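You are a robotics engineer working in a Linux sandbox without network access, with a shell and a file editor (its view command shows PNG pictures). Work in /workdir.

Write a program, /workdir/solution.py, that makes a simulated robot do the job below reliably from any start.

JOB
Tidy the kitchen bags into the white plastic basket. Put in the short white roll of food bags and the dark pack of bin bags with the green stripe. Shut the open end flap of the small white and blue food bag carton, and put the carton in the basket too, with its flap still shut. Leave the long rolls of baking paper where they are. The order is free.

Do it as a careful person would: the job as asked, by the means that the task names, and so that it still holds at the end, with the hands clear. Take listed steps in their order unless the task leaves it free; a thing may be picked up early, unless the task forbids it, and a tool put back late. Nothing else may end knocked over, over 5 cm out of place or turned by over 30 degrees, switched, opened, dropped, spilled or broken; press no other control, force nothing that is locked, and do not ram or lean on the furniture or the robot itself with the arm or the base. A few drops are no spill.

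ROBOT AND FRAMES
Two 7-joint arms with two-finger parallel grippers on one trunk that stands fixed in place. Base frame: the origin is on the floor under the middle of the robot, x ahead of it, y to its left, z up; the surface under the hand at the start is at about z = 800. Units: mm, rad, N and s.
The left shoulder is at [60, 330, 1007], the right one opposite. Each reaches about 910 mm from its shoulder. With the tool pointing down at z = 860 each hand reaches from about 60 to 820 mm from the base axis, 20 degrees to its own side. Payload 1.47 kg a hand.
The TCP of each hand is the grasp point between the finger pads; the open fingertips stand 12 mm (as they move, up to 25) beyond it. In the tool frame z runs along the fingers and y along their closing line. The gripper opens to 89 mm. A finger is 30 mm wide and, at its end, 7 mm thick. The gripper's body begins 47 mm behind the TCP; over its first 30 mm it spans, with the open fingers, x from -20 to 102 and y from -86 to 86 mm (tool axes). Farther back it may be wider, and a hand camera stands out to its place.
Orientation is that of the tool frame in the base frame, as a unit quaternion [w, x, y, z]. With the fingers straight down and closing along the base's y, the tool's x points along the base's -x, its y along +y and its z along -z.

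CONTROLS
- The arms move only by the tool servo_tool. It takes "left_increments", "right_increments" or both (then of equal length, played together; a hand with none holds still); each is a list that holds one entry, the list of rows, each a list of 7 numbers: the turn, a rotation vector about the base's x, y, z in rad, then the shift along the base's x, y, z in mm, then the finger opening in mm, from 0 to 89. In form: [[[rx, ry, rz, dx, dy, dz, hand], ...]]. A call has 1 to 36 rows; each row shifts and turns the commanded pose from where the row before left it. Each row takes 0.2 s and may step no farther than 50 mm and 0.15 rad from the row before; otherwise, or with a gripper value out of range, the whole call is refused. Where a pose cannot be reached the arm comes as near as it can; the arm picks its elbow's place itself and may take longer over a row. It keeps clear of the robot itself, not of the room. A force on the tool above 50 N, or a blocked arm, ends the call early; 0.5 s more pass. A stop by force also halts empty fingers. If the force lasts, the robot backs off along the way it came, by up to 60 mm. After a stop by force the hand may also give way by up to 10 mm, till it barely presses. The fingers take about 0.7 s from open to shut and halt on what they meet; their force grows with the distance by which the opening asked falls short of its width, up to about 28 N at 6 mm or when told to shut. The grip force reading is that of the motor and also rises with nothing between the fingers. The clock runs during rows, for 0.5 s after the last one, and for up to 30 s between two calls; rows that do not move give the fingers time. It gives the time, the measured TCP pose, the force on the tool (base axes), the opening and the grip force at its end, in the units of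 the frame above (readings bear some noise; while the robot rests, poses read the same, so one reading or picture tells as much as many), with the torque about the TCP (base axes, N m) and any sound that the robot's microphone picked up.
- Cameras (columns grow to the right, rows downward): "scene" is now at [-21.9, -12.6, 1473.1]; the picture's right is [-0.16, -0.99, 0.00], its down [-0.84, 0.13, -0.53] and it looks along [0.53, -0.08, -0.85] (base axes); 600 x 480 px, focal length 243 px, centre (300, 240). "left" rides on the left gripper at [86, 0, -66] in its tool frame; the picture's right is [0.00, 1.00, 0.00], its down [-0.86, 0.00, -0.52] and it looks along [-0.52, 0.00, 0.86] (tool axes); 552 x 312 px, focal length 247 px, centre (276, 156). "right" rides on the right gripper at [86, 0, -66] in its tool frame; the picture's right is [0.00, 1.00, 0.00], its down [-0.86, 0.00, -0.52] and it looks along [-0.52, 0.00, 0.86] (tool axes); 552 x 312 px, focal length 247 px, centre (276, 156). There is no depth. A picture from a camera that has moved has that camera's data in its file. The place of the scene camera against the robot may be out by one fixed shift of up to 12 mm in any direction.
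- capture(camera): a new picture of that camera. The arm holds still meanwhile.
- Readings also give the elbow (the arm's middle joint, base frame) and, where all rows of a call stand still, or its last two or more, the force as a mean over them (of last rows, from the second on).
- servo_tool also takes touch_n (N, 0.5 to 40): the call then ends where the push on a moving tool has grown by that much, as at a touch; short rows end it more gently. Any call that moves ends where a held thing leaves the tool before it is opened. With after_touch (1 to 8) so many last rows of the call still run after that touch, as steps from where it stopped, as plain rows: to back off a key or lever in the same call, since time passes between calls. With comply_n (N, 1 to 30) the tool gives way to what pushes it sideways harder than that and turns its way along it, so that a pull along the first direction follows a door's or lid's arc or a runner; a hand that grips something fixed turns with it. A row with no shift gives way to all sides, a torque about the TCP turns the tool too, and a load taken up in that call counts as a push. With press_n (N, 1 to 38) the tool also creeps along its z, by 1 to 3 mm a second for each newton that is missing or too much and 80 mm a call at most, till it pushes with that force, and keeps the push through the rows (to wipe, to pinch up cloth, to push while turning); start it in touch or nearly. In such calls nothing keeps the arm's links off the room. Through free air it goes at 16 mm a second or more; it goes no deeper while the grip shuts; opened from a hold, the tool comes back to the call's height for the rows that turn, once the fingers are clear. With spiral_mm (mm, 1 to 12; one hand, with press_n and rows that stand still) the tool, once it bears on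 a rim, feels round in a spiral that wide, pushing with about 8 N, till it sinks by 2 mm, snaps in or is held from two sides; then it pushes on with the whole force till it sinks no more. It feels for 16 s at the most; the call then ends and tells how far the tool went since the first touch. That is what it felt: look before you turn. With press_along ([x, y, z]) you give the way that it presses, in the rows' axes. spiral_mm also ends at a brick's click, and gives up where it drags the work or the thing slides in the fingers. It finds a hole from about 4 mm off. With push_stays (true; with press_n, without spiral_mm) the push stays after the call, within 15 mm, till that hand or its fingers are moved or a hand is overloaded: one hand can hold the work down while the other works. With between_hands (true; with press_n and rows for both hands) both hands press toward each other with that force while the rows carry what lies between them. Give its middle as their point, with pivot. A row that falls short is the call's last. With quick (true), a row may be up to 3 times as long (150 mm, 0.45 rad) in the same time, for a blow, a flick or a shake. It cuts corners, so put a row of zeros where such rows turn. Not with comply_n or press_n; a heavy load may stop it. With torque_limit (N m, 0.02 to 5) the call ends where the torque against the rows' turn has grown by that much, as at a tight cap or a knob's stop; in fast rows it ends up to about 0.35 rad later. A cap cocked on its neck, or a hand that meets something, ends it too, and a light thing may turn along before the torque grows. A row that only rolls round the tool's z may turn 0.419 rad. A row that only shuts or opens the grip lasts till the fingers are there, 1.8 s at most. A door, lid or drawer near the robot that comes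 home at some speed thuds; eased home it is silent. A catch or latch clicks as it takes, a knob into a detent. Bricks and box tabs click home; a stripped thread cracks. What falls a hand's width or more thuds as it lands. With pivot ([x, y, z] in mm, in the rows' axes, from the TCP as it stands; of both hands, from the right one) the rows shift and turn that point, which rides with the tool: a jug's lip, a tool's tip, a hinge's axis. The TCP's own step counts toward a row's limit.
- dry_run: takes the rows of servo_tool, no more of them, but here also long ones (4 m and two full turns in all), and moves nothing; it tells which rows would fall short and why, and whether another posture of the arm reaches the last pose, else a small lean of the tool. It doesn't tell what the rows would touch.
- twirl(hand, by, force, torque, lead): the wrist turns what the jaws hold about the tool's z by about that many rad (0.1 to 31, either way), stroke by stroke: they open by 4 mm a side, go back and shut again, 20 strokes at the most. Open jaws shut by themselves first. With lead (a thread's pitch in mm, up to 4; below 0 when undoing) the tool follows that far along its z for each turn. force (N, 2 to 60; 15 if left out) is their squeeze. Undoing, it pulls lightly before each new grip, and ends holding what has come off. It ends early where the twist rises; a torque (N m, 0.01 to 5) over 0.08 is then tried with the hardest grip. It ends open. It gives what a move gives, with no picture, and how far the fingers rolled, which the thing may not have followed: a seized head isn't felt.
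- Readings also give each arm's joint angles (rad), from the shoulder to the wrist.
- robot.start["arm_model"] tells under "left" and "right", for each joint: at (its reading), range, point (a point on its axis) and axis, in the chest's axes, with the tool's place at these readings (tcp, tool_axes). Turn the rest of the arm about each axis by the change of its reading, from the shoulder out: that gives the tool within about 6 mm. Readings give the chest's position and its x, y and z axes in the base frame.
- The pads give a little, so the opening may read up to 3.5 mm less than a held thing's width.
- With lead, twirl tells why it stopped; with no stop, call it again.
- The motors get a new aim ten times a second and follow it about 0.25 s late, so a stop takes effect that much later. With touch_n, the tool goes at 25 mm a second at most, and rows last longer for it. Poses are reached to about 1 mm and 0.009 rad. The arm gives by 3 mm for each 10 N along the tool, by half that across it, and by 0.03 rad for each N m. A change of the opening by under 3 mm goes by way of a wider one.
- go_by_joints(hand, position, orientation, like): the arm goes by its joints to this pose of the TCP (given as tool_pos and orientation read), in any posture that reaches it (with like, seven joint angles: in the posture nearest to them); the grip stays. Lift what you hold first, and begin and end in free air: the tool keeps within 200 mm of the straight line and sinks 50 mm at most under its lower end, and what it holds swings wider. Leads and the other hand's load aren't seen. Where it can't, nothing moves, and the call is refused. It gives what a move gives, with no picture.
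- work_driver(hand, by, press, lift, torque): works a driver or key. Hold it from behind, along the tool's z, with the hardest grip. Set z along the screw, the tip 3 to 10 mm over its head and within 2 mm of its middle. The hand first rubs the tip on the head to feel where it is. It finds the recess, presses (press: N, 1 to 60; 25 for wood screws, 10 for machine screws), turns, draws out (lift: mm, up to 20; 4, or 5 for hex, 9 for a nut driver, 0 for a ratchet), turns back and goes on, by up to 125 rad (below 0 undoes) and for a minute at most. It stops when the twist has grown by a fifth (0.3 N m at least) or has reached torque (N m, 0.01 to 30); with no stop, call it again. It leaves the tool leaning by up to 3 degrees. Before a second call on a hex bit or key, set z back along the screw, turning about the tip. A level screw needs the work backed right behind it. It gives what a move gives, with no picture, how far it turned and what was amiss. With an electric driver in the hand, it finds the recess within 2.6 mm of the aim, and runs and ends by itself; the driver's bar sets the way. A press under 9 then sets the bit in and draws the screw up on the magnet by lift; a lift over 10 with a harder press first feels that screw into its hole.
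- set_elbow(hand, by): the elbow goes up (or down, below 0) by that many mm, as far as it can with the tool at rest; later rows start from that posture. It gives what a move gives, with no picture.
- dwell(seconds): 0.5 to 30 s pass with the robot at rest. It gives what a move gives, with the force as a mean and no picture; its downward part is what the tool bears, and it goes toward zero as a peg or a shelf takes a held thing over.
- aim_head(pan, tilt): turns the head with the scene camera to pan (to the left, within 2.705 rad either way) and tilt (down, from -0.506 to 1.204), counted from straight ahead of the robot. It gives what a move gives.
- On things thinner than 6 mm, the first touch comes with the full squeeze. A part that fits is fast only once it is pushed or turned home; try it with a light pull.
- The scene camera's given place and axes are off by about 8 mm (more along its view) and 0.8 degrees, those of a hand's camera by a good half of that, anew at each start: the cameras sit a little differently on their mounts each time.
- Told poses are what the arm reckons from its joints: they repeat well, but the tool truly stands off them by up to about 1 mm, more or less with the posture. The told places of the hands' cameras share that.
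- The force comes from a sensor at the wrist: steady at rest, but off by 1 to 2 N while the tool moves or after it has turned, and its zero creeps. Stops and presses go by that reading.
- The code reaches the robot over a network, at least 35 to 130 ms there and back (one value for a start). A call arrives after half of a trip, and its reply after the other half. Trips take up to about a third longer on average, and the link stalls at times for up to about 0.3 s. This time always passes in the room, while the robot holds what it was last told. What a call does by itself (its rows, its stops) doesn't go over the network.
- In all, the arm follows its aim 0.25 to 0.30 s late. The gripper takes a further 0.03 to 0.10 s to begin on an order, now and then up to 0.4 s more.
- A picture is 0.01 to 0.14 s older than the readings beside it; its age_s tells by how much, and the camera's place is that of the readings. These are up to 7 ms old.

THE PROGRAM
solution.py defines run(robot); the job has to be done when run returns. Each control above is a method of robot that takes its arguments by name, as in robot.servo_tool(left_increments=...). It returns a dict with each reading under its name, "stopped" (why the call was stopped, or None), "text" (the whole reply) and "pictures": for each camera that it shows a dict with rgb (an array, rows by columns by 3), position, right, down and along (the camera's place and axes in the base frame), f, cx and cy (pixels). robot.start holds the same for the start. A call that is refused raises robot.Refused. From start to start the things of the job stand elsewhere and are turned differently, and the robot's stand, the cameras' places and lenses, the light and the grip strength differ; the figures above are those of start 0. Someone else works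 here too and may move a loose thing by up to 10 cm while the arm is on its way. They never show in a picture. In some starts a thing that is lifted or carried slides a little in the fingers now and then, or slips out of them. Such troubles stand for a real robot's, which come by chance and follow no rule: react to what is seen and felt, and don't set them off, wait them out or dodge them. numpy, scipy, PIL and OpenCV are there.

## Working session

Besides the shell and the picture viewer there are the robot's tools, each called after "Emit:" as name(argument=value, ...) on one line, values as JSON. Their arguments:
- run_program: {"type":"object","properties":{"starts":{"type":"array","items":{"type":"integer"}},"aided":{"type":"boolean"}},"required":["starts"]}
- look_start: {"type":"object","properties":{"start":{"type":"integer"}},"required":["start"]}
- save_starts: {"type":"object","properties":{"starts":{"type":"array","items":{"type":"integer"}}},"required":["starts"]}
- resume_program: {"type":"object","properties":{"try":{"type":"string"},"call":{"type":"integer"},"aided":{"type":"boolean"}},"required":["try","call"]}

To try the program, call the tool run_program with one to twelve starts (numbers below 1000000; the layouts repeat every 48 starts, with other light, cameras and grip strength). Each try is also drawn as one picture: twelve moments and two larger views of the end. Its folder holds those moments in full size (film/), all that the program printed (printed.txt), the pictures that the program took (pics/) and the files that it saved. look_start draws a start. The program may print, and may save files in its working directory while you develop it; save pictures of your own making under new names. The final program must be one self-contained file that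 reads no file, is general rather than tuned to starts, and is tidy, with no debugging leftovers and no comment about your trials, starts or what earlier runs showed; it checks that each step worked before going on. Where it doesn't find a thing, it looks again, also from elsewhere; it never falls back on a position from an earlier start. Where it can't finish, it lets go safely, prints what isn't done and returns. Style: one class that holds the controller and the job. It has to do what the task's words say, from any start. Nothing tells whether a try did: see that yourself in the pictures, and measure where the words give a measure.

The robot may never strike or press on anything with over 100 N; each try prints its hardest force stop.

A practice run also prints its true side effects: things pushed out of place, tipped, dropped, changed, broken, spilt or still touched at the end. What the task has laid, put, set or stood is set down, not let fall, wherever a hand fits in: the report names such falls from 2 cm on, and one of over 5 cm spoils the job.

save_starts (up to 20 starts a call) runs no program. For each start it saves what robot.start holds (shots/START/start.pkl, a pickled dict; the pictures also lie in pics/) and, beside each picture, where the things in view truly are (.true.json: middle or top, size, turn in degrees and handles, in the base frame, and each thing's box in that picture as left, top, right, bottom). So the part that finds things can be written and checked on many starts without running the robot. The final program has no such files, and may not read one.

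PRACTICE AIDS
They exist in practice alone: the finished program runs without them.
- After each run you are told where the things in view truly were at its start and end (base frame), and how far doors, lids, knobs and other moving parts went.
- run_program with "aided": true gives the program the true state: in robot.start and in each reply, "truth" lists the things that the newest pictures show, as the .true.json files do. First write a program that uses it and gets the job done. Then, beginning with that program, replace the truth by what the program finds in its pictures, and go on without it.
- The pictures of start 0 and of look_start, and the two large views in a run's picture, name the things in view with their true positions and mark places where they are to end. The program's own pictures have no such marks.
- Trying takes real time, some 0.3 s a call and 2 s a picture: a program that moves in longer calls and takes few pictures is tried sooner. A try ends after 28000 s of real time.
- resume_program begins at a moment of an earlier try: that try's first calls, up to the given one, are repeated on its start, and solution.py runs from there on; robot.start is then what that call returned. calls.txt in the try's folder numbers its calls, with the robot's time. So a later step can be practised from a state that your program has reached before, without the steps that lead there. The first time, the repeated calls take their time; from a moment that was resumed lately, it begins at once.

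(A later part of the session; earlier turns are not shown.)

View /workdir/dev/m1.png

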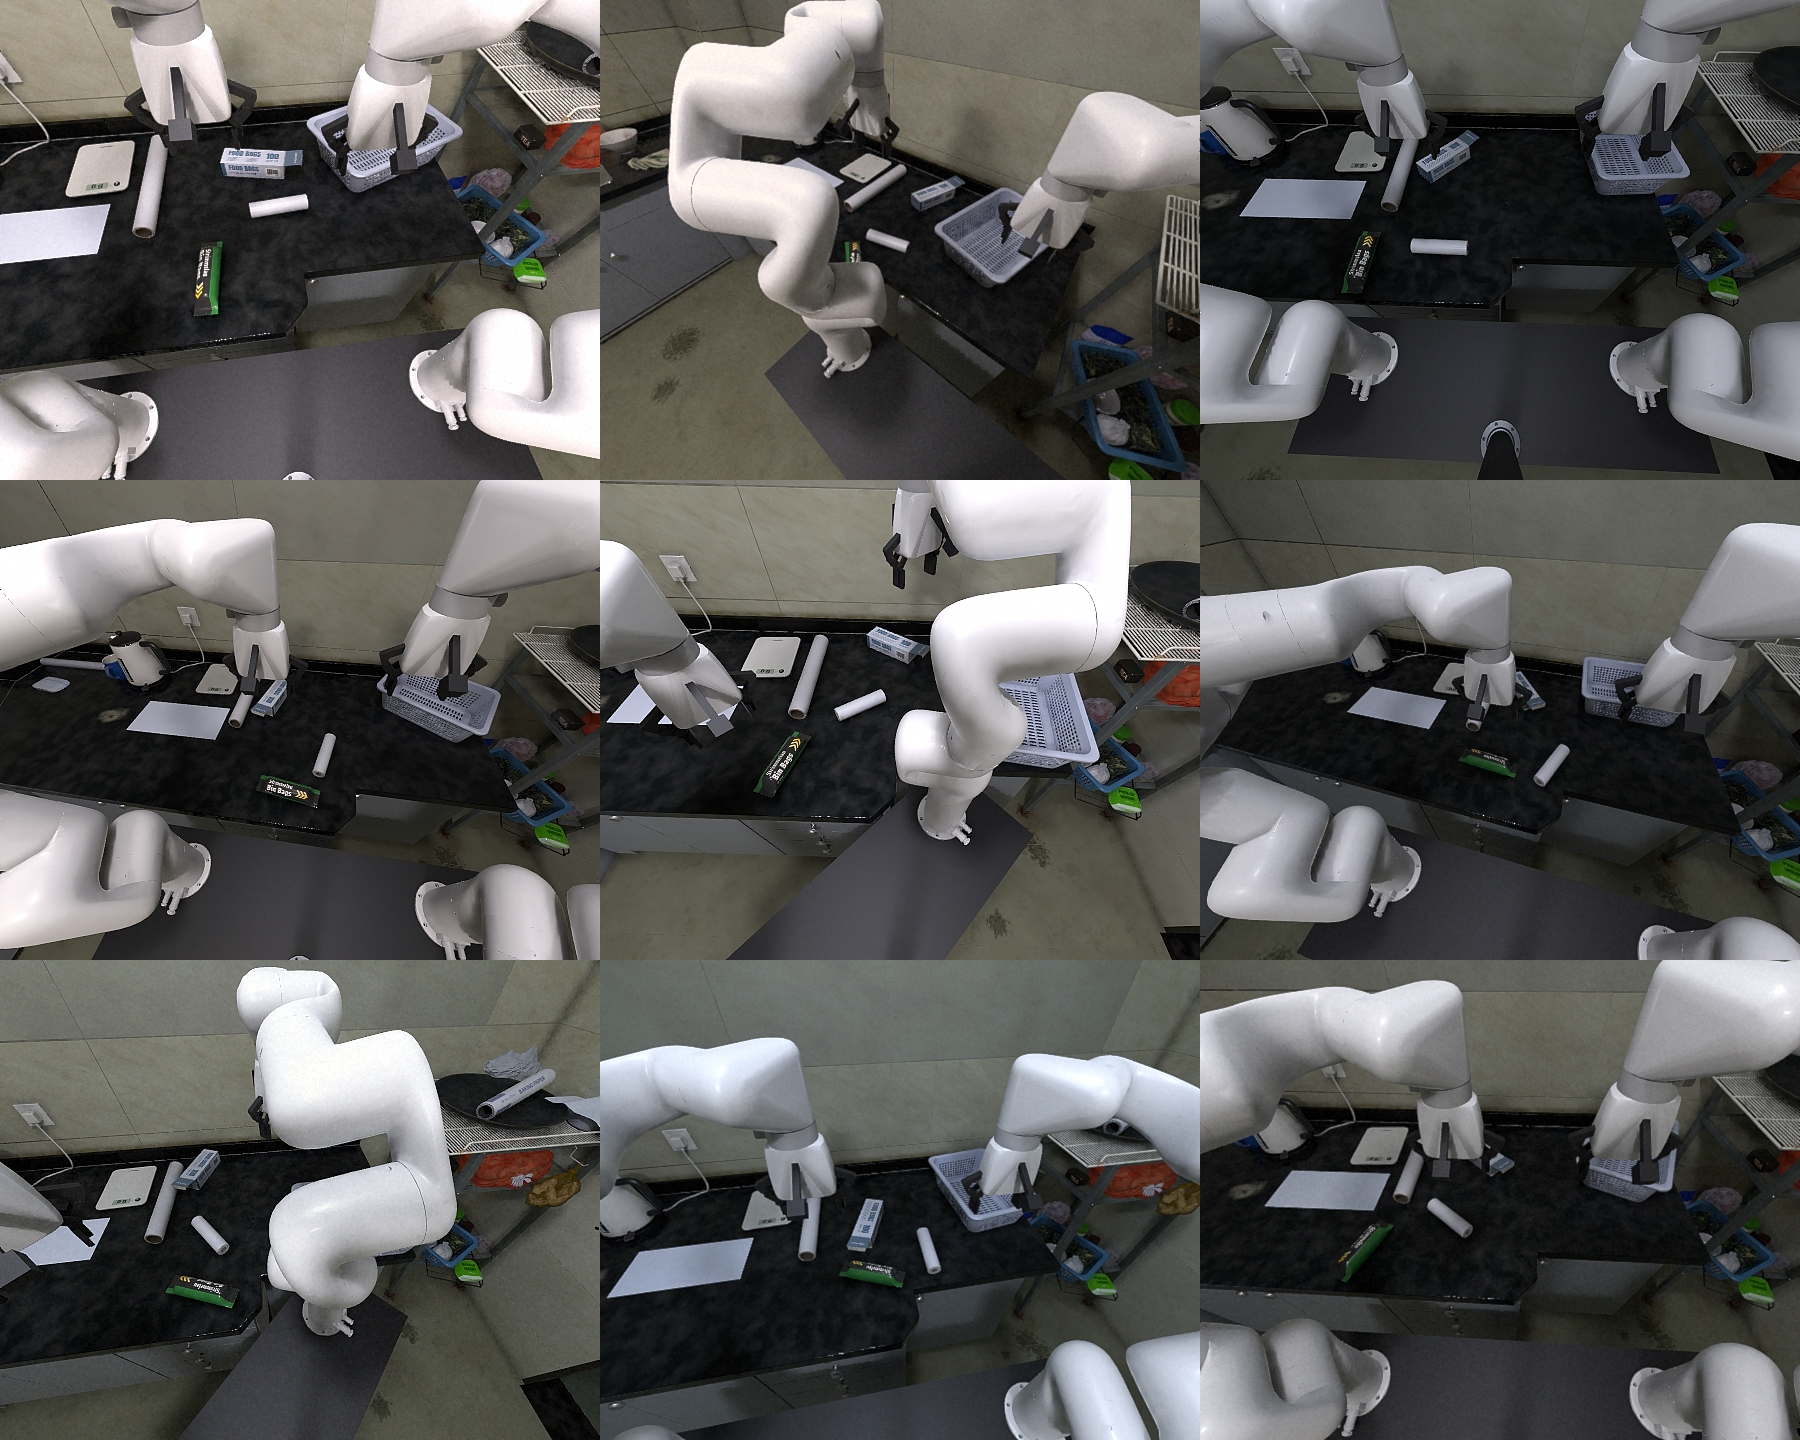

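```bash
cd /workdir; cat > dev/lib.py <<'E'
import numpy as np, json, time
from scipy.spatial.transform import Rotation as Rot
def q2R(q): return Rot.from_quat([q[1],q[2],q[3],q[0]]).as_matrix()
def R2q(R):
    x,y,z,w=Rot.from_matrix(R).as_quat(); return [float(w),float(x),float(y),float(z)]
def unit(v): v=np.array(v,float); return v/np.linalg.norm(v)
def frame(z,x):
    z=unit(z); x=np.array(x,float); x=unit(x-z*(x@z)); return np.column_stack([x,np.cross(z,x),z])
class B:
    def __init__(s,robot):
        s.r=robot; s.last=robot.start; s.T={}
        s.grip={h:89. for h in('left','right')}
        s.upd(robot.start)
        for h in s.grip:
            if s.last[h+'_grip_width']<85: s.grip[h]=0.
    def upd(s,r):
        s.last={**s.last,**r}
        t=r.get('truth')
        if t:
            if isinstance(t,dict): t=t.get('things',t)
            for k in t: s.T[k['name']]=k
        return r
    def pose(s,h): return np.array(s.last[h+'_tool_pos']),q2R(s.last[h+'_orientation'])
    def rows(s,h,p,R,g=None,step=40,ang=.13,frm=None):
        p0,R0=frm or s.pose(h); g=s.grip[h] if g is None else g
        d=np.array(p)-p0; w=Rot.from_matrix(R@R0.T).as_rotvec()
        n=max(1,int(np.ceil(max(np.linalg.norm(d)/step,np.linalg.norm(w)/ang))))
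        return [[*map(float,w/n),*map(float,d/n),float(g)]]*n
    def play(s,h,rows,**k):
        for i in range(0,len(rows),36):
            r=s.upd(s.r.servo_tool(**{h+'_increments':[rows[i:i+36]]},**k))
            if r['stopped']: print('STOP',r['stopped']); break
        s.grip[h]=rows[-1][6]
        return r
    def move(s,h,p,R=None,g=None,step=40,ang=.13,**k):
        if R is None: R=s.pose(h)[1]
        r=s.play(h,s.rows(h,p,R,g,step,ang),**k)
        p1,R1=s.pose(h)
        print(h,'at',p1.round(1),'err',round(np.linalg.norm(p1-p),1),round(Rot.from_matrix(R@R1.T).magnitude(),3),'F',r[h+'_contact_force'],'w',r[h+'_grip_width'],'t',r['clock'])
        return r
    def cap(s,c): return s.upd(s.r.capture(camera=c))
E
cat > dev/e1.py <<'E'
def run(robot):
    b=B(robot)
    print(robot.start.get('truth'))
    c=b.T['food bag carton']; a=np.radians(c['yaw']); u=np.array([np.cos(a),np.sin(a),0]); v=np.array([-u[1],u[0],0]); Z=np.array([0,0,1.])
    e=np.array(c['centre'])+92*u
    print(robot.dry_run(right_increments=[b.rows('right',[1200,-300,900],b.pose('right')[1],step=400)]))
    b.move('left',[300,450,1150])
    R=frame(-Z,u)
    r=b.move('right',e+Z*150+u*60,R); print(r['text'], r.keys())
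    r=b.cap('right'); print(r['text'], r.keys())
    b.move('right',e+Z*70+u*70,R); b.cap('right')
    b.move('right',e+Z*5+u*75,R); b.cap('right'); 
    b.move('right',e+Z*90+u*75,R)
    R=frame(-Z,v)
    b.move('right',e+Z*90+u*25+v*60,R); b.cap('right')
    b.move('right',e+Z*5+u*25+v*65,R); b.cap('right')
    b.move('right',e+Z*90+u*25+v*60,R)
    R=frame(-Z,-v)
    b.move('right',e+Z*90+u*25-v*60,frame(-Z,u))
    b.move('right',e+Z*90+u*25-v*60,R); b.cap('right')
    b.move('right',e+Z*50+u*25-v*60,R); b.cap('right')
    b.move('right',[400,-500,1150],frame(-Z,[-1,0,0]))
    r=robot.aim_head(pan=0,tilt=.9); print(r['text'],r.keys())
    b.cap('scene')
E
cat dev/lib.py dev/e1.py > solution.py
```

```text
(no output)
```

Emit:
run_program(starts=[2], aided=true)

```text
start 2: the program ran to its end; ended at 22 s after 22 calls; force stops 0; side effects: white basket was pushed out of place; picture: runs/005_start2/film.png
truly, at the start (base frame, mm): food bag roll middle [423.0, -22.0, 820.0], turned 58.0 degrees; white basket top [522.0, -380.0, 804.0], turned -178.0 degrees; carton flap middle [574.0, -99.0, 857.0], turned to 99.2 degrees (shut 0.0, open 170.0); food bag carton middle [569.0, 22.0, 826.0], turned -88.0 degrees; roll of bin bags middle [312.0, 202.0, 826.0], turned 33.0 degrees; white basket middle [522.0, -380.0, 857.0], turned -178.0 degrees; front dust tab middle [552.0, -70.0, 827.0], turned to 0.0 degrees (shut 0.0, open 150.0)
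truly, at the end (base frame, mm): food bag roll middle [423.0, -22.0, 820.0], turned 58.0 degrees; white basket top [423.0, -427.0, 804.0], turned -162.0 degrees; carton flap middle [574.0, -99.0, 857.0], turned to 99.2 degrees (shut 0.0, open 170.0); food bag carton middle [569.0, 22.0, 826.0], turned -88.0 degrees; roll of bin bags middle [312.0, 202.0, 826.0], turned 33.0 degrees; white basket middle [423.0, -427.0, 857.0], turned -162.0 degrees; dark tea box middle [628.0, -768.0, 905.0], turned -86.0 degrees
truly, parts that move: carton flap turns from 0 (shut) to 170 (open) degrees: 99.2 at the start, 99.2 to 99.2 on the way, 99.2 at the end; front dust tab turns from 0 (shut) to 150 (open) degrees: 0 at the start, 0 to 0 on the way, 0 at the end; top drawer slides from 0 (shut) to 595 (open) mm: 0 at the start, 0 to 0 on the way, 0 at the end; second drawer slides from 0 (shut) to 595 (open) mm: 0 at the start, 0 to 0 on the way, 0 at the end; rear dust tab turns from 0 (shut) to 150 (open) degrees: 0 at the start, 0 to 0 on the way, 0 at the end
orque', 'right_grip_width', 'right_gripper_force', 'right_joint angles', 'right_elbow', 'right hand out of reach, approached as far as the arm can', "right joints allow a turn about the tool's z of", 'chest position', 'chest axes', 'head pan, tilt', 'truth', 'pictures'])
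taken dict_keys(['stopped', 'text', 'taken', 'truth', 'pictures'])
STOP stopped in row 2 (right hand): the arm was blocked (forearm on something outside); the commanded pose is now the measured one
right at [ 509.1 -153.5 1023.7] err 144.2 0.422 F [0.2, -0.7, 0.0] w 88.8 t 7.6
right at [ 510.  -154.7 1020.9] err 200.9 0.426 F [0.1, -0.4, -0.1] w 88.8 t 8.4
right at [ 509.7 -154.5 1020.8] err 123.8 0.425 F [0.2, -0.5, 0.5] w 88.8 t 9.3
right at [ 509.7 -154.5 1020.6] err 173.1 1.996 F [0.2, -0.5, 0.2] w 88.8 t 10.0
right at [ 509.7 -154.5 1020.6] err 237.2 1.996 F [0.2, -0.4, 0.1] w 88.8 t 10.8
right at [ 509.7 -154.5 1020.6] err 173.1 1.996 F [0.1, -0.5, 0.1] w 88.8 t 11.7
right at [ 509.6 -154.5 1019.9] err 118.8 0.425 F [0.3, -0.7, 0.7] w 88.8 t 12.4
right at [513.  -95.6 914.9] err 1.8 0.005 F [-0.2, -0.2, -0.2] w 88.8 t 15.5
right at [513.9 -97.1 876.4] err 0.9 0.011 F [0.0, 0.0, 0.1] w 88.8 t 16.3
right at [ 399.4 -499.7 1148. ] err 2.1 0.008 F [0.0, -0.1, 0.2] w 88.8 t 20.3
clock: 21.4
left_tool_pos: [299.9, 449.1, 1150.4]
left_orientation: [0.0, 0.0, 1.0, 0.0]
left_contact_force: [-0.2, 0.1, -0.1]
left_wrist_torque: [-0.01, -0.03, 0.0]
left_grip_width: 88.8
left_gripper_force: 0.1
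left_joint angles: [0.827, -0.974, -0.583, 2.032, -0.513, 1.95, -2.875]
left_elbow: [-66.0, 510.1, 1208.0]
right_tool_pos: [400.1, -499.4, 1148.2]
right_orientation: [-0.003, 0.003, 1.0, 0.0]
right_contact_force: [0.1, 0.0, 0.0]
right_wrist_torque: [-0.01, 0.02, 0.0]
right_grip_width: 88.8
right_gripper_force: 0.1
right_joint angles: [1.888, -1.438, -0.525, 1.648, -1.185, 2.581, -2.449]
right_elbow: [174.0, -592.0, 1090.8]
chest position: [0.1, -0.1, 1006.9]
chest axes: [[1.0, 0.0, 0.0], [0.0, 1.0, 0.0], [0.0, 0.0, 1.0]]
head pan, tilt: [0.002, 0.902]
stops so far: 1 dict_keys(['stopped', 'text', 'clock', 'left_tool_pos', 'left_orientation', 'left_contact_force', 'left_wrist_torque', 'left_grip_width', 'left_gripper_force', 'left_joint angles', 'left_elbow', 'right_tool_pos', 'right_orientation', 'right_contact_force', 'right_wrist_torque', 'right_grip_width', 'right_gripper_force', 'right_joint angles', 'right_elbow', 'chest position', 'chest axes', 'head pan, tilt', 'stops so far', 'truth', 'pictures'])
```

```bash
cd /workdir/runs/005_start2; ls . pics film; cat printed.txt | cut -c1-900 | head -70; cat calls.txt | cut -c1-200
```

```text
.:
calls.txt
film
film.png
pics
printed.txt
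solution.py

film:
00_0s.png
01_0s.png
02_7s.png
03_7s.png
04_12s.png
05_12s.png
06_20s.png
07_20s.png
08_21s.png
09_21s.png
10_22s.png
11_22s.png

pics:
000_left.json
000_left.png
000_right.json
000_right.png
000_scene.json
000_scene.png
005_right.json
005_right.png
007_right.json
007_right.png
009_right.json
009_right.png
012_right.json
012_right.png
014_right.json
014_right.png
019_right.json
019_right.png
021_right.json
021_right.png
025_scene.json
025_scene.png
[{'name': 'food bag roll', 'centre': [423.0, -22.0, 820.0], 'size': [158.0, 40.0, 40.0], 'yaw': 58.0, 'tilt': 0, 'foot_top_z': [800.0, 840.0]}, {'name': 'white basket', 'top': [522.0, -380.0, 804.0], 'size': [300.0, 190.0], 'yaw': -178.0}, {'name': 'carton flap', 'centre': [574.0, -99.0, 857.0], 'handles': [[575.0, -117.0, 861.0]], 'moves': 'turns', 'axis': [-1.0, -0.04, 0.0], 'pivot': [573.0, -71.0, 853.0], 'now': 99.2, 'shut_open': [0.0, 170.0]}, {'name': 'food bag carton', 'centre': [569.0, 22.0, 826.0], 'size': [184.0, 64.0, 53.0], 'yaw': -88.0, 'tilt': 0, 'foot_top_z': [800.0, 853.0]}, {'name': 'roll of bin bags', 'centre': [312.0, 202.0, 826.0], 'size': [190.0, 50.0, 53.0], 'yaw': 33.0, 'tilt': 2, 'foot_top_z': [799.0, 854.0]}, {'name': 'white basket', 'centre': [522.0, -380.0, 857.0], 'size': [385.0, 275.0, 115.0], 'yaw': -178.0, 'tilt': 0, 'foot_top_z': [800.0, 915.0]}, {'name': 
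{'stopped': None, 'text': 'right hand would fall short: row 2, 3 (row 2: joint 7 at its end (1 is at the shoulder); short by 196.0 mm and 0.0 rad; no clear posture reaches the last pose from here)', 'right hand would fall short': 'row 2, 3 (row 2: joint 7 at its end (1 is at the shoulder); short by 196.0 mm and 0.0 rad; no clear posture reaches the last pose from here)', 'truth': [{'name': 'food bag roll', 'centre': [423.0, -22.0, 820.0], 'size': [158.0, 40.0, 40.0], 'yaw': 58.0, 'tilt': 0, 'foot_top_z': [800.0, 840.0]}, {'name': 'white basket', 'top': [522.0, -380.0, 804.0], 'size': [300.0, 190.0], 'yaw': -178.0}, {'name': 'carton flap', 'centre': [574.0, -99.0, 857.0], 'handles': [[575.0, -117.0, 861.0]], 'moves': 'turns', 'axis': [-1.0, -0.04, 0.0], 'pivot': [573.0, -71.0, 853.0], 'now': 99.2, 'shut_open': [0.0, 170.0]}, {'name': 'food bag carton', 'centre': [569.0, 22.0, 826.0], 'siz
left at [ 299.7  450.3 1150. ] err 0.4 0.0 F [0.0, 0.0, 0.1] w 88.8 t 3.4
right at [ 509.1 -153.6 1020.8] err 82.6 0.424 F [0.2, -0.6, 0.3] w 88.8 t 6.7
clock: 6.7
left_tool_pos: [300.0, 449.5, 1150.3]
left_orientation: [0.0, 0.0, 1.0, 0.0]
left_contact_force: [0.5, 0.0, 0.1]
left_wrist_torque: [0.01, 0.07, -0.01]
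left_grip_width: 88.8
left_gripper_force: 0.0
left_joint angles: [0.827, -0.976, -0.583, 2.032, -0.513, 1.95, -2.875]
left_elbow: [-66.0, 510.1, 1208.0]
right_tool_pos: [509.1, -153.6, 1020.8]
right_orientation: [0.0, -0.557, 0.83, -0.001]
right_contact_force: [0.2, -0.6, 0.3]
right_wrist_torque: [0.1, 0.06, -0.02]
right_grip_width: 88.8
right_gripper_force: 0.1
right_joint angles: [2.651, -1.623, -0.813, 1.738, -1.485, 2.328, -3.063]
right_elbow: [337.9, -435.1, 1028.1]
right hand out of reach, approached as far as the arm can: row 10 (row 10: joint 7 at its end (1 is at the shoulder); short by 10.0 mm and 0.052 rad)
right joints allow a turn about the tool's z of: [6.283, 0.0]
chest position: [0.1, 0.0, 1006.9]
chest axes: [[1.0, 0.0, 0.0], [0.0, 1.0, -0.0001], [0.0, 0.0001, 1.0]]
head pan, tilt: [-0.061, 1.03] dict_keys(['stopped', 'text', 'clock', 'left_tool_pos', 'left_orientation', 'left_contact_force', 'left_wrist_torque', 'left_grip_width', 'left_gripper_force', 'left_joint angles', 'left_elbow', 'right_tool_pos', 'right_orientation', 'right_contact_force', 'right_wrist_torque', 'right_grip_width', 'right_gripper_force', 'right_joint angles', 'right_elbow', 'right hand out of reach, approached as far as the arm can', "right joints allow a turn about the tool's z of", 'chest position', 'chest axes', 'head pan, tilt', 'truth', 'pictures'])
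taken dict_keys(['stopped', 'text', 'taken', 'truth', 'pictures'])
STOP stopped in row 2 (right hand): the arm was blocked (forearm on something outside); the commanded pose is now the measured one
right at [ 509.1 -153.5 1023.7] err 144.2 0.422 F [0.2, -0.7, 0.0] w 88.8 t 7.6
right at [ 510.  -154.7 1020.9] err 200.9 0.426 F [0.1, -0.4, -0.1] w 88.8 t 8.4
right at [ 509.7 -154.5 1020.8] err 123.8 0.425 F [0.2, -0.5, 0.5] w 88.8 t 9.3
right at [ 509.7 -154.5 1020.6] err 173.1 1.996 F [0.2, -0.5, 0.2] w 88.8 t 10.0
right at [ 509.7 -154.5 1020.6] err 237.2 1.996 F [0.2, -0.4, 0.1] w 88.8 t 10.8
right at [ 509.7 -154.5 1020.6] err 173.1 1.996 F [0.1, -0.5, 0.1] w 88.8 t 11.7
right at [ 509.6 -154.5 1019.9] err 118.8 0.425 F [0.3, -0.7, 0.7] w 88.8 t 12.4
right at [513.  -95.6 914.9] err 1.8 0.005 F [-0.2, -0.2, -0.2] w 88.8 t 15.5
right at [513.9 -97.1 876.4] err 0.9 0.011 F [0.0, 0.0, 0.1] w 88.8 t 16.3
right at [ 399.4 -499.7 1148. ] err 2.1 0.008 F [0.0, -0.1, 0.2] w 88.8 t 20.3
clock: 21.4
left_tool_pos: [299.9, 449.1, 1150.4]
left_orientation: [0.0, 0.0, 1.0, 0.0]
left_contact_force: [-0.2, 0.1, -0.1]
left_wrist_torque: [-0.01, -0.03, 0.0]
left_grip_width: 88.8
left_gripper_force: 0.1
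left_joint angles: [0.827, -0.974, -0.583, 2.032, -0.513, 1.95, -2.875]
left_elbow: [-66.0, 510.1, 1208.0]
right_tool_pos: [400.1, -499.4, 1148.2]
right_orientation: [-0.003, 0.003, 1.0, 0.0]
right_contact_force: [0.1, 0.0, 0.0]
right_wrist_torque: [-0.01, 0.02, 0.0]
right_grip_width: 88.8
right_gripper_force: 0.1
right_joint angles: [1.888, -1.438, -0.525, 1.648, -1.185, 2.581, -2.449]
right_elbow: [174.0, -592.0, 1090.8]
chest position: [0.1, -0.1, 1006.9]
chest axes: [[1.0, 0.0, 0.0], [0.0, 1.0, 0.0], [0.0, 0.0, 1.0]]
head pan, tilt: [0.002, 0.902]
stops so far: 1 dict_keys(['stopped', 'text', 'clock', 'left_tool_pos', 'left_orientation', 'left_contact_force', 'left_wrist_torque', 'left_grip_width', 'left_gripper_force', 'left_joint angles', 'left_elbow', 'right_tool_pos', 'right_orientation', 'right_contact_force', 'right_wrist_torque', 'right_grip_width', 'right_gripper_force', 'right_joint angles', 'right_elbow', 'chest position', 'chest axes', 'head pan, tilt', 'stops so far', 'truth', 'pictures'])
1 0.1 s dry_run
2 3.4 s servo_tool
3 6.7 s servo_tool
4 6.8 s capture
5 7.6 s servo_tool
6 7.7 s capture
7 8.4 s servo_tool
8 8.5 s capture
9 9.3 s servo_tool
10 10.0 s servo_tool
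11 10.1 s capture
12 10.8 s servo_tool
13 10.9 s capture
14 11.7 s servo_tool
15 12.4 s servo_tool
16 15.5 s servo_tool
17 15.6 s capture
18 16.3 s servo_tool
19 16.4 s capture
20 20.3 s servo_tool
21 21.4 s aim_head
22 21.5 s capture
```

View /workdir/runs/005_start2/film.png

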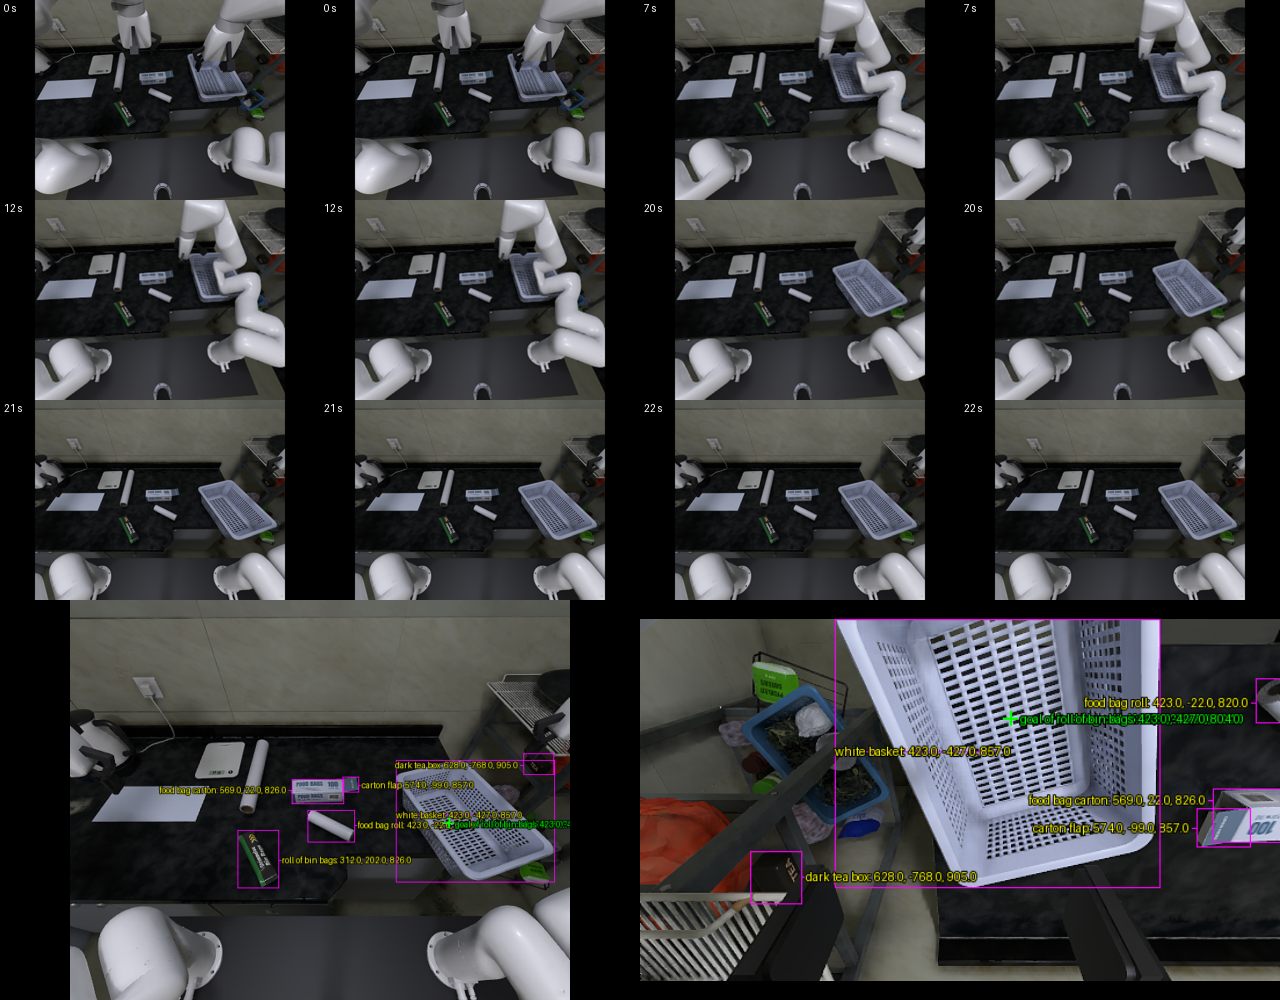

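```bash
cd /workdir; cat > dev/mont.py <<'E'
import sys,cv2,numpy as np
# mont.py out cols scale files...
out,cols,sc=sys.argv[1],int(sys.argv[2]),float(sys.argv[3]); fs=sys.argv[4:]
ims=[]
for f in fs:
    crop=None
    if '@' in f: f,c=f.split('@'); crop=list(map(int,c.split(',')))
    im=cv2.imread(f)
    if crop: im=im[crop[1]:crop[3],crop[0]:crop[2]]
    im=cv2.resize(im,None,fx=sc,fy=sc,interpolation=cv2.INTER_CUBIC if sc>1 else cv2.INTER_AREA)
    p=f.split('/')
    cv2.putText(im,(p[-3][-10:]+' ' if len(p)>2 else '')+p[-1][:-4],(3,12),0,.42,(0,255,255),1); ims.append(im)
h=max(i.shape[0] for i in ims); w=max(i.shape[1] for i in ims)
rows=(len(ims)+cols-1)//cols; M=np.zeros((rows*h,cols*w,3),np.uint8)
for k,i in enumerate(ims): M[k//cols*h:k//cols*h+i.shape[0],k%cols*w:k%cols*w+i.shape[1]]=i
cv2.imwrite(out,M)
E
P=runs/005_start2/pics; python3 dev/mont.py dev/v.png 1 2.2 $P/019_right.png $P/021_right.png
```

```text
(no output)
```

View /workdir/dev/v.png

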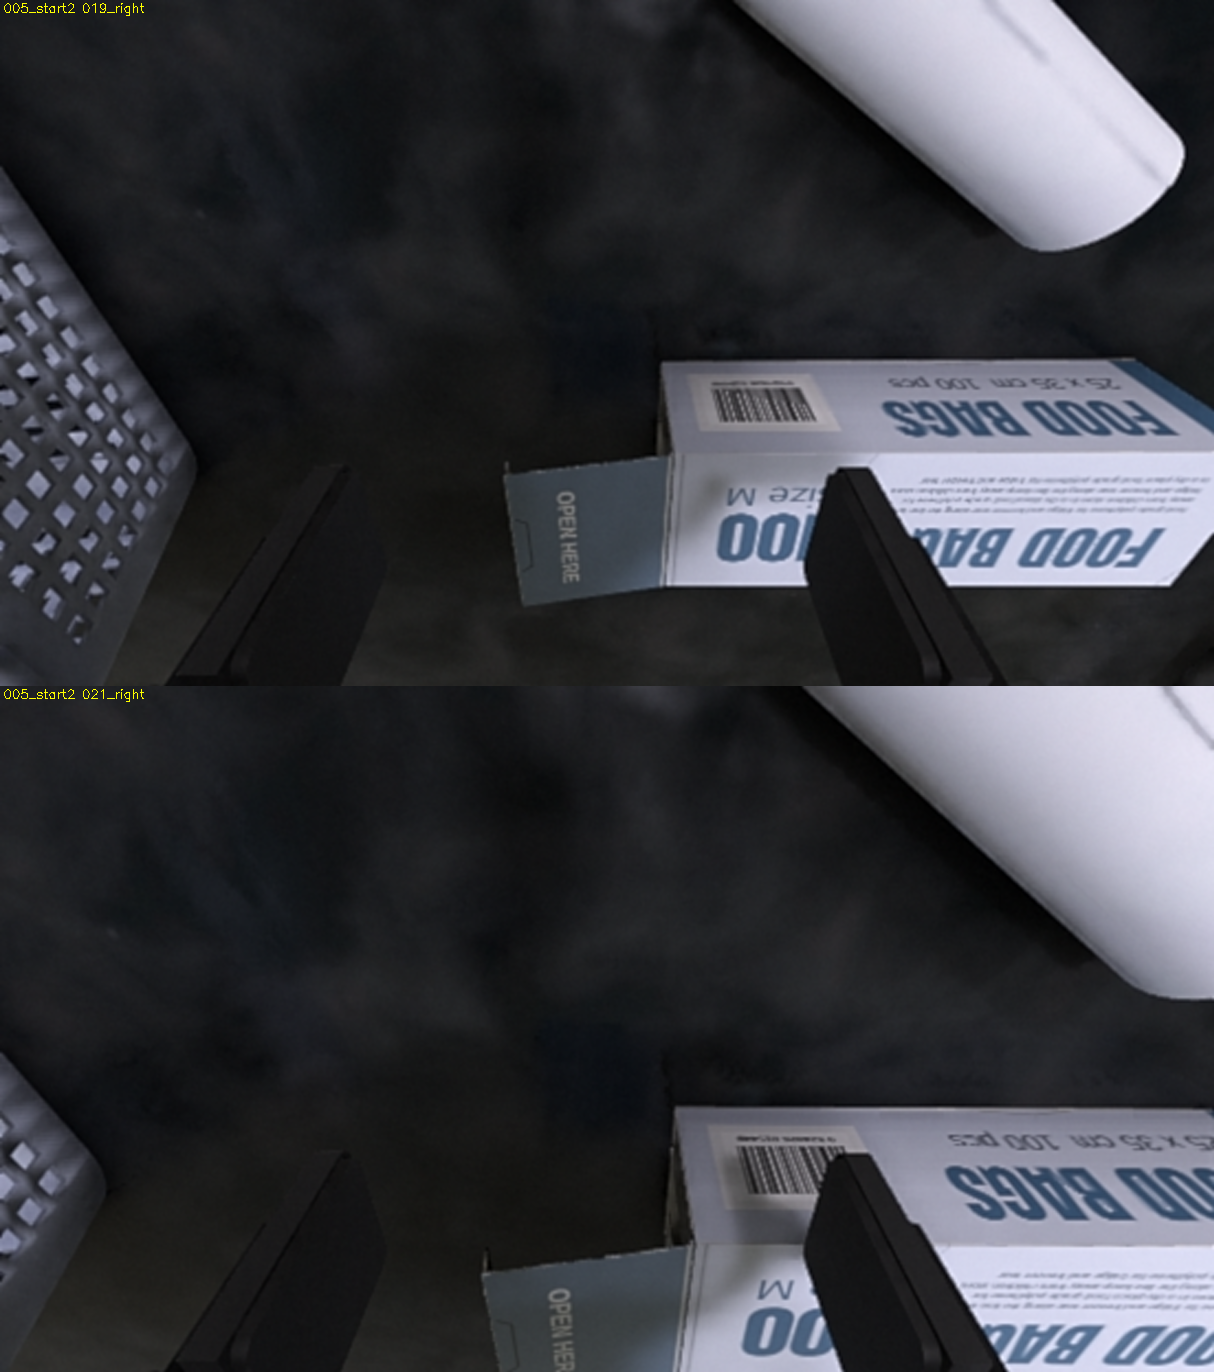

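```bash
cd /workdir; cat > dev/kin.py <<'E'
import numpy as np
from scipy.spatial.transform import Rotation as Rot
def rodr(a,t):
    K=np.array([[0,-a[2],a[1]],[a[2],0,-a[0]],[-a[1],a[0],0]])
    return np.eye(3)+np.sin(t)*K+(1-np.cos(t))*(K@K)
def logR(R): return Rot.from_matrix(R).as_rotvec()
class Arm:
    def __init__(s,m,chest):
        s.q0=np.array(m['at']); s.P=np.array(m['point'])+chest; s.A=np.array(m['axis']); s.A/=np.linalg.norm(s.A,axis=1)[:,None]
        s.t=np.array(m['tcp'])+chest; s.R=Rot.from_matrix(np.array(m['tool_axes']).T).as_matrix(); s.lim=np.array(m['range'])
    def fk(s,q):
        R=np.eye(3); t=np.zeros(3); P=[];A=[]
        for i in range(7):
            P.append(R@s.P[i]+t); A.append(R@s.A[i])
            Q=rodr(s.A[i],q[i]-s.q0[i]); t=t+R@(s.P[i]-Q@s.P[i]); R=R@Q
        return R@s.t+t,R@s.R,np.array(P),np.array(A)
    def jac(s,q):
        p,R,P,A=s.fk(q); return p,R,np.vstack([np.cross(A,p-P).T/300,A.T])
    def ik(s,p,R,q,free=(0,1,3,4,5,6),it=40):
        q=np.array(q,float); free=list(free)
        for _ in range(it):
            p1,R1,J=s.jac(q); e=np.r_[(p-p1)/300,logR(R@R1.T)]
            if np.linalg.norm(e)<1e-3: return q
            J=J[:,free]; d=J.T@np.linalg.solve(J@J.T+1e-4*np.eye(6),e)
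            q[free]+=d*min(1,.5/np.abs(d).max())
        return None
    def seed(s,p,R):
        q=np.array([0,0,0,1.5,0,1.5,0.]); p1,R1,P,A=s.fk(q)
        a=lambda v:np.arctan2(v[1],v[0])
        w=lambda x:(x+np.pi)%(2*np.pi)-np.pi
        q[0]=w((a(p-R[:,2]*200-P[0])-a(p1-P[0]))*A[0][2])
        p1,R1,P,A=s.fk(q)
        sw=np.cross(R1[:,2],R[:,2]); n=np.linalg.norm(sw)
        if n>1e-6: R1=rodr(sw/n,np.arctan2(n,R1[:,2]@R[:,2]))@R1
        q[6]=w(logR(R1.T@R)[2]*np.sign(A[6]@s.fk(q)[1][:,2]))
        return q
    def solve(s,p,R,q3=0.):
        q=s.seed(p,R); q[2]=q3; q=s.ik(p,R,q)
        if q is None: return None
        q[[0,6]]=(q[[0,6]]+np.pi)%(2*np.pi)-np.pi
        return q
E
python3 - <<'E'
import sys,pickle; sys.path.insert(0,'dev')
from kin import *; from lib import *
np.set_printoptions(precision=3,suppress=True,linewidth=150)
d=pickle.load(open('shots/2/start.pkl','rb'))
for h in('left','right'):
    a=Arm(d['arm_model'][h],np.array(d['chest position']))
    print(h); 
    for x in a.fk(np.zeros(7)): print(x)
    for p in ([500,0,850],[300,330,850],[300,-330,850],[700,0,850]):
        print(p,a.solve(np.array(p),frame([0,0,-1],[-1,0,0])))
a=Arm(d['arm_model']['right'],np.array(d['chest position']))
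print(a.fk([2.651, -1.623, -0.813, 1.738, -1.485, 2.328, -3.063])[0],[509.1, -153.6, 1020.8])
for s in (10,18,41):
    d=pickle.load(open(f'shots/{s}/start.pkl','rb')); print(d['text'])
E
```

```text
left
[ -40.971  329.869 1889.021]
[[-1. -0. -0.]
 [ 0. -1. -0.]
 [-0. -0.  1.]]
[[  60.1    329.9   1006.9  ]
 [  60.1    329.9   1006.9  ]
 [  60.112  329.921 1299.91 ]
 [ 112.602  329.923 1299.856]
 [  35.07   329.872 1642.291]
 [  35.07   329.872 1642.291]
 [ -40.98   329.871 1739.221]]
[[ 0.  0. -1.]
 [-0.  1.  0.]
 [ 0. -0. -1.]
 [ 0.  1.  0.]
 [ 0.  0. -1.]
 [ 0.  1.  0.]
 [ 0.  0. -1.]]
[500, 0, 850] [ 0.643  0.396  0.     1.872 -0.     0.874 -2.498]
[300, 330, 850] [-0.    -0.676  0.     2.981 -0.     0.837  3.141]
[300, -330, 850] [ 1.222  1.007  0.     0.85  -0.     1.285 -1.919]
[700, 0, 850] None
right
[ -40.83  -330.013 1889.138]
[[-1. -0. -0.]
 [ 0. -1. -0.]
 [-0. -0.  1.]]
[[  60.1   -330.1   1006.9  ]
 [  60.1   -330.1   1006.9  ]
 [  60.047 -330.078 1299.887]
 [ 112.674 -330.078 1299.904]
 [  35.231 -330.047 1642.372]
 [  35.231 -330.047 1642.372]
 [ -40.779 -330.059 1739.338]]
[[ 0.  0.  1.]
 [ 0.  1.  0.]
 [ 0.  0.  1.]
 [ 0.  1.  0.]
 [ 0. -0.  1.]
 [ 0.  1. -0.]
 [-0. -0.  1.]]
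[500, 0, 850] [ 0.644  0.396  0.     1.871 -0.     0.875 -2.498]
[300, 330, 850] [ 1.222  1.009  0.     0.846  0.     1.286 -1.919]
[300, -330, 850] [ 0.    -0.675  0.     2.98  -0.     0.837 -3.141]
[700, 0, 850] None
[ 509.211 -153.799 1020.418] [509.1, -153.6, 1020.8]
clock: 0.0
left_tool_pos: [403.3, 508.3, 1164.2]
left_orientation: [0.0, 0.0, 1.0, 0.0]
left_contact_force: [0.0, 0.0, 0.0]
left_wrist_torque: [0.0, 0.0, 0.0]
left_grip_width: 88.8
left_gripper_force: 0.1
left_joint angles: [-0.733, -0.264, 0.204, 1.74, 0.054, 1.66, 2.611]
left_elbow: [46.9, 303.9, 1302.9]
right_tool_pos: [386.8, 60.5, 1094.9]
right_orientation: [0.0, 0.0, 1.0, 0.0]
right_contact_force: [0.0, 0.0, 0.0]
right_wrist_torque: [0.0, 0.0, 0.0]
right_grip_width: 88.8
right_gripper_force: 0.0
right_joint angles: [0.808, 0.113, 0.072, 1.539, -0.009, 1.489, -2.262]
right_elbow: [116.0, -266.1, 1291.9]
chest position: [0.2, -0.1, 1007.2]
chest axes: [[1.0, -0.0002, 0.0], [0.0002, 1.0, 0.0], [0.0, 0.0, 1.0]]
head pan, tilt: [0.686, 0.829]
clock: 0.0
left_tool_pos: [388.2, -52.2, 1070.9]
left_orientation: [0.0, 0.0, 1.0, 0.0]
left_contact_force: [0.0, 0.0, 0.0]
left_wrist_torque: [0.0, 0.0, 0.0]
left_grip_width: 88.8
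left_gripper_force: 0.1
left_joint angles: [0.798, 0.086, 0.068, 1.641, -0.005, 1.415, -2.276]
left_elbow: [110.9, 272.0, 1294.0]
right_tool_pos: [390.3, -529.6, 1186.4]
right_orientation: [0.0, 0.0, 1.0, 0.0]
right_contact_force: [0.0, 0.0, 0.0]
right_wrist_torque: [0.0, 0.0, 0.0]
right_grip_width: 88.8
right_gripper_force: 0.0
right_joint angles: [-0.939, -0.25, 0.318, 1.651, 0.077, 1.728, 2.522]
right_elbow: [59.0, -301.1, 1303.1]
chest position: [-0.2, 0.2, 1007.0]
chest axes: [[1.0, 0.0002, 0.0], [-0.0002, 1.0, 0.0], [0.0, 0.0, 1.0]]
head pan, tilt: [-0.768, 0.915]
clock: 0.0
left_tool_pos: [320.2, -12.3, 1194.8]
left_orientation: [0.0, 0.0, 1.0, 0.0]
left_contact_force: [0.0, 0.0, 0.0]
left_wrist_torque: [0.0, 0.0, 0.0]
left_grip_width: 88.7
left_gripper_force: 0.1
left_joint angles: [0.813, -0.073, 0.099, 1.459, 0.007, 1.754, -2.227]
left_elbow: [77.0, 304.0, 1303.1]
right_tool_pos: [337.0, -491.9, 1161.0]
right_orientation: [0.0, 0.0, 1.0, 0.0]
right_contact_force: [0.0, 0.0, 0.0]
right_wrist_torque: [0.0, 0.0, 0.0]
right_grip_width: 88.7
right_gripper_force: 0.0
right_joint angles: [-1.066, -0.518, 0.354, 1.925, 0.175, 1.707, 2.41]
right_elbow: [26.0, -232.0, 1286.1]
chest position: [0.0, 0.0, 1006.9]
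chest axes: [[1.0, 0.0002, 0.0], [-0.0002, 1.0, 0.0], [0.0, 0.0, 1.0]]
head pan, tilt: [-0.916, 0.805]
```

```bash
cd /workdir; cat > dev/lib2.py <<'E'
np.set_printoptions(precision=3,suppress=True,linewidth=150)
Z=np.array([0,0,1.])
class C(B):
    def __init__(s,robot):
        B.__init__(s,robot)
        import pickle
        st=robot.start if 'arm_model' in robot.start else pickle.load(open('/workdir/shots/0/start.pkl','rb'))
        s.arm={h:Arm(st['arm_model'][h],np.array(st['chest position'])) for h in s.grip}
    def q(s,h): return np.array(s.last[h+'_joint angles'])
    def jgo(s,h,p,R,q3=0):
        p=np.array(p,float); q=s.arm[h].solve(p,R,q3); t=s.last['clock']; q0=s.q(h)
        r=s.upd(s.r.go_by_joints(hand=h,position=[float(x) for x in p],orientation=R2q(R),like=[float(x) for x in q]))
        print('jgo',h,p,'from',q0,'want',q,'got',s.q(h),'dt %.1f'%(r['clock']-t),r['stopped'],'err %.1f'%np.linalg.norm(s.pose(h)[0]-p))
        return r
    def carton(s):
        c=s.T['food bag carton']; a=np.radians(c['yaw']); u=np.array([np.cos(a),np.sin(a),0]); return np.array(c['centre']),u
    def gr(s,h,g,n=1):
        r=s.play(h,[[0,0,0,0,0,0,float(g)]]*n); print('grip',h,r[h+'_grip_width'],r[h+'_gripper_force'],r['clock']); return r
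E
cat > dev/e2.py <<'E'
def run(robot):
    b=C(robot)
    c,u=b.carton()
    b.jgo('left',[300,450,1150],frame(-Z,[0,1,0]))
    R=frame(-Z,-u)
    b.jgo('right',c+Z*180-u*15,R); b.cap('right')
    b.move('right',c+Z*3-u*15,R); print(b.q('right'))
    b.gr('right',55)
    b.gr('right',0); b.cap('right')
    b.move('right',c+Z*200-u*15,R); print(b.q('right'))
    U=np.array([0,1.,0]); P=np.array([480,-100,1000.])
    b.jgo('right',P,frame(-Z,-U)); b.cap('right'); print(b.T['food bag carton'],b.T['carton flap'])
    b.gr('left',0)
    E=P+U*107
    b.jgo('left',E+U*120+Z*60,frame(-U-Z,U-Z)); b.cap('left')
    b.move('left',E+U*80+Z*10); b.cap('left');b.cap('scene')
    b.move('left',E+U*120+Z*60)
    b.jgo('left',E+U*40+[-75,0,-5],frame(-Z+[1,0,0],[-1,-.01,0])); b.cap('left')
    b.jgo('left',E+U*60+[-75,0,-5],frame(-Z-U*.5,[-1,.5,0])); b.cap('left')
E
cat dev/kin.py dev/lib.py dev/lib2.py dev/e2.py > solution.py
```

```text
(no output)
```

Emit:
run_program(starts=[2], aided=true)

```text
start 2: the program ran to its end; ended at 33 s after 21 calls; force stops 0; side effects: carton is still touched; picture: runs/006_start2/film.png
truly, at the start (base frame, mm): food bag roll middle [423.0, -22.0, 820.0], turned 58.0 degrees; white basket top [522.0, -380.0, 804.0], turned -178.0 degrees; carton flap middle [574.0, -99.0, 857.0], turned to 99.2 degrees (shut 0.0, open 170.0); food bag carton middle [569.0, 22.0, 826.0], turned -88.0 degrees; roll of bin bags middle [312.0, 202.0, 826.0], turned 33.0 degrees; white basket middle [522.0, -380.0, 857.0], turned -178.0 degrees; front dust tab middle [552.0, -70.0, 827.0], turned to 0.0 degrees (shut 0.0, open 150.0)
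truly, at the end (base frame, mm): food bag roll middle [423.0, -22.0, 820.0], turned 58.0 degrees; white basket top [522.0, -380.0, 804.0], turned -178.0 degrees; carton flap middle [480.0, 36.0, 1027.0], turned to 98.4 degrees (shut 0.0, open 170.0); food bag carton middle [480.0, -85.0, 996.0], turned 90.0 degrees; roll of bin bags middle [312.0, 202.0, 826.0], turned 33.0 degrees; front dust tab middle [501.0, 7.0, 997.0], turned to -0.0 degrees (shut 0.0, open 150.0); white basket middle [522.0, -380.0, 857.0], turned -178.0 degrees; unwrapped baking paper roll middle [665.0, 265.0, 825.0], turned 0.0 degrees
truly, parts that move: carton flap turns from 0 (shut) to 170 (open) degrees: 99.2 at the start, 98.4 to 99.2 on the way, 98.4 at the end; front dust tab turns from 0 (shut) to 150 (open) degrees: 0 at the start, 0 to 0 on the way, -0 at the end; top drawer slides from 0 (shut) to 595 (open) mm: 0 at the start, 0 to 0 on the way, 0 at the end; kitchen scale tare button slides from 0 (shut) to 2 (open) mm: -0 at the start, -0 to -0 on the way, -0 at the end; second drawer slides from 0 (shut) to 595 (open) mm: 0 at the start, 0 to 0 on the way, 0 at the end; rear dust tab turns from 0 (shut) to 150 (open) degrees: 0 at the start, 0 to 0 on the way, 0 at the end
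jgo left [ 300.  450. 1150.] from [ 0.529 -0.136  0.141  1.618  0.019  1.658 -2.47 ] want [-0.464 -0.652  0.     2.081 -0.     1.712  1.107] got [-0.475 -0.653  0.005  2.08   0.007  1.714  1.1  ] dt 4.8 None err 0.9
jgo right [ 568.477   36.991 1006.   ] from [ 1.121 -0.677 -0.428  2.051 -0.265  1.716 -2.402] want [ 0.625  0.563  0.     1.156  0.     1.423 -0.98 ] got [ 0.614  0.567  0.019  1.15  -0.014  1.426 -0.972] dt 2.3 None err 0.7
right at [568.1  37.2 829.9] err 1.0 0.003 F [-0.8, 0.3, 0.0] w 88.8 t 8.7
[ 0.597  0.672  0.037  1.492 -0.024  0.976 -0.967]
grip right 62.5 20.6 10.5
grip right 61.2 22.8 11.3
right at [ 569.2   36.7 1024.9] err 1.3 0.005 F [-0.4, 0.2, -0.4] w 61.2 t 13.6
[ 0.588  0.574  0.059  1.087 -0.035  1.48  -0.965]
jgo right [ 480. -100. 1000.] from [ 0.588  0.574  0.059  1.087 -0.035  1.48  -0.965] want [ 0.501  0.01   0.     1.933 -0.     1.198  2.072] got [ 0.618  0.014 -0.119  1.93   0.003  1.199  2.07 ] dt 4.3 None err 0.8
{'name': 'food bag carton', 'centre': [480.0, -85.0, 996.0], 'size': [184.0, 64.0, 53.0], 'yaw': 90.0, 'tilt': 1, 'foot_top_z': [969.0, 1023.0]} {'name': 'carton flap', 'centre': [480.0, 36.0, 1027.0], 'handles': [[480.0, 54.0, 1031.0]], 'moves': 'turns', 'axis': [1.0, 0.0, -0.01], 'pivot': [480.0, 8.0, 1022.0], 'now': 98.8, 'shut_open': [0.0, 170.0]}
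grip left 0.0 20.7 19.4
jgo left [ 480.  127. 1060.] from [-0.475 -0.653  0.005  2.08   0.007  1.712  1.098] want [ 0.114 -0.172  0.     2.134  0.845  1.22   1.361] got [ 0.098 -0.168  0.017  2.128  0.843  1.227  1.365] dt 1.7 None err 0.5
left at [ 480.2   87.6 1010.3] err 0.7 0.004 F [-3.0, -1.5, 3.5] w 0.0 t 22.1
left at [ 479.2  127.2 1059.3] err 1.1 0.004 F [-2.5, -1.6, 2.9] w 0.0 t 23.1
jgo left [405.  47. 995.] from [ 0.096 -0.173  0.017  2.136  0.846  1.22   1.361] want [ 0.877 -0.373  0.     2.539 -1.022  0.691 -1.523] got [ 0.819 -0.374  0.054  2.541 -1.002  0.675 -1.539] dt 4.0 None err 0.4
jgo left [405.  67. 995.] from [ 0.819 -0.374  0.054  2.541 -1.002  0.675 -1.539] want [ 0.477 -0.293  0.     2.355  0.521  0.923  2.911] got [ 0.44  -0.293  0.033  2.354  0.536  0.927  2.897] dt 5.8 None err 0.4
```

```bash
cd /workdir; P=runs/006_start2/pics; ls $P/*.png; python3 dev/mont.py dev/v.png 3 1.15 $(ls $P/*.png | grep -v 000_)
```

```text
runs/006_start2/pics/000_left.png
runs/006_start2/pics/000_right.png
runs/006_start2/pics/000_scene.png
runs/006_start2/pics/004_right.png
runs/006_start2/pics/008_right.png
runs/006_start2/pics/012_right.png
runs/006_start2/pics/016_left.png
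runs/006_start2/pics/018_left.png
runs/006_start2/pics/019_scene.png
runs/006_start2/pics/022_left.png
runs/006_start2/pics/025_left.png
```

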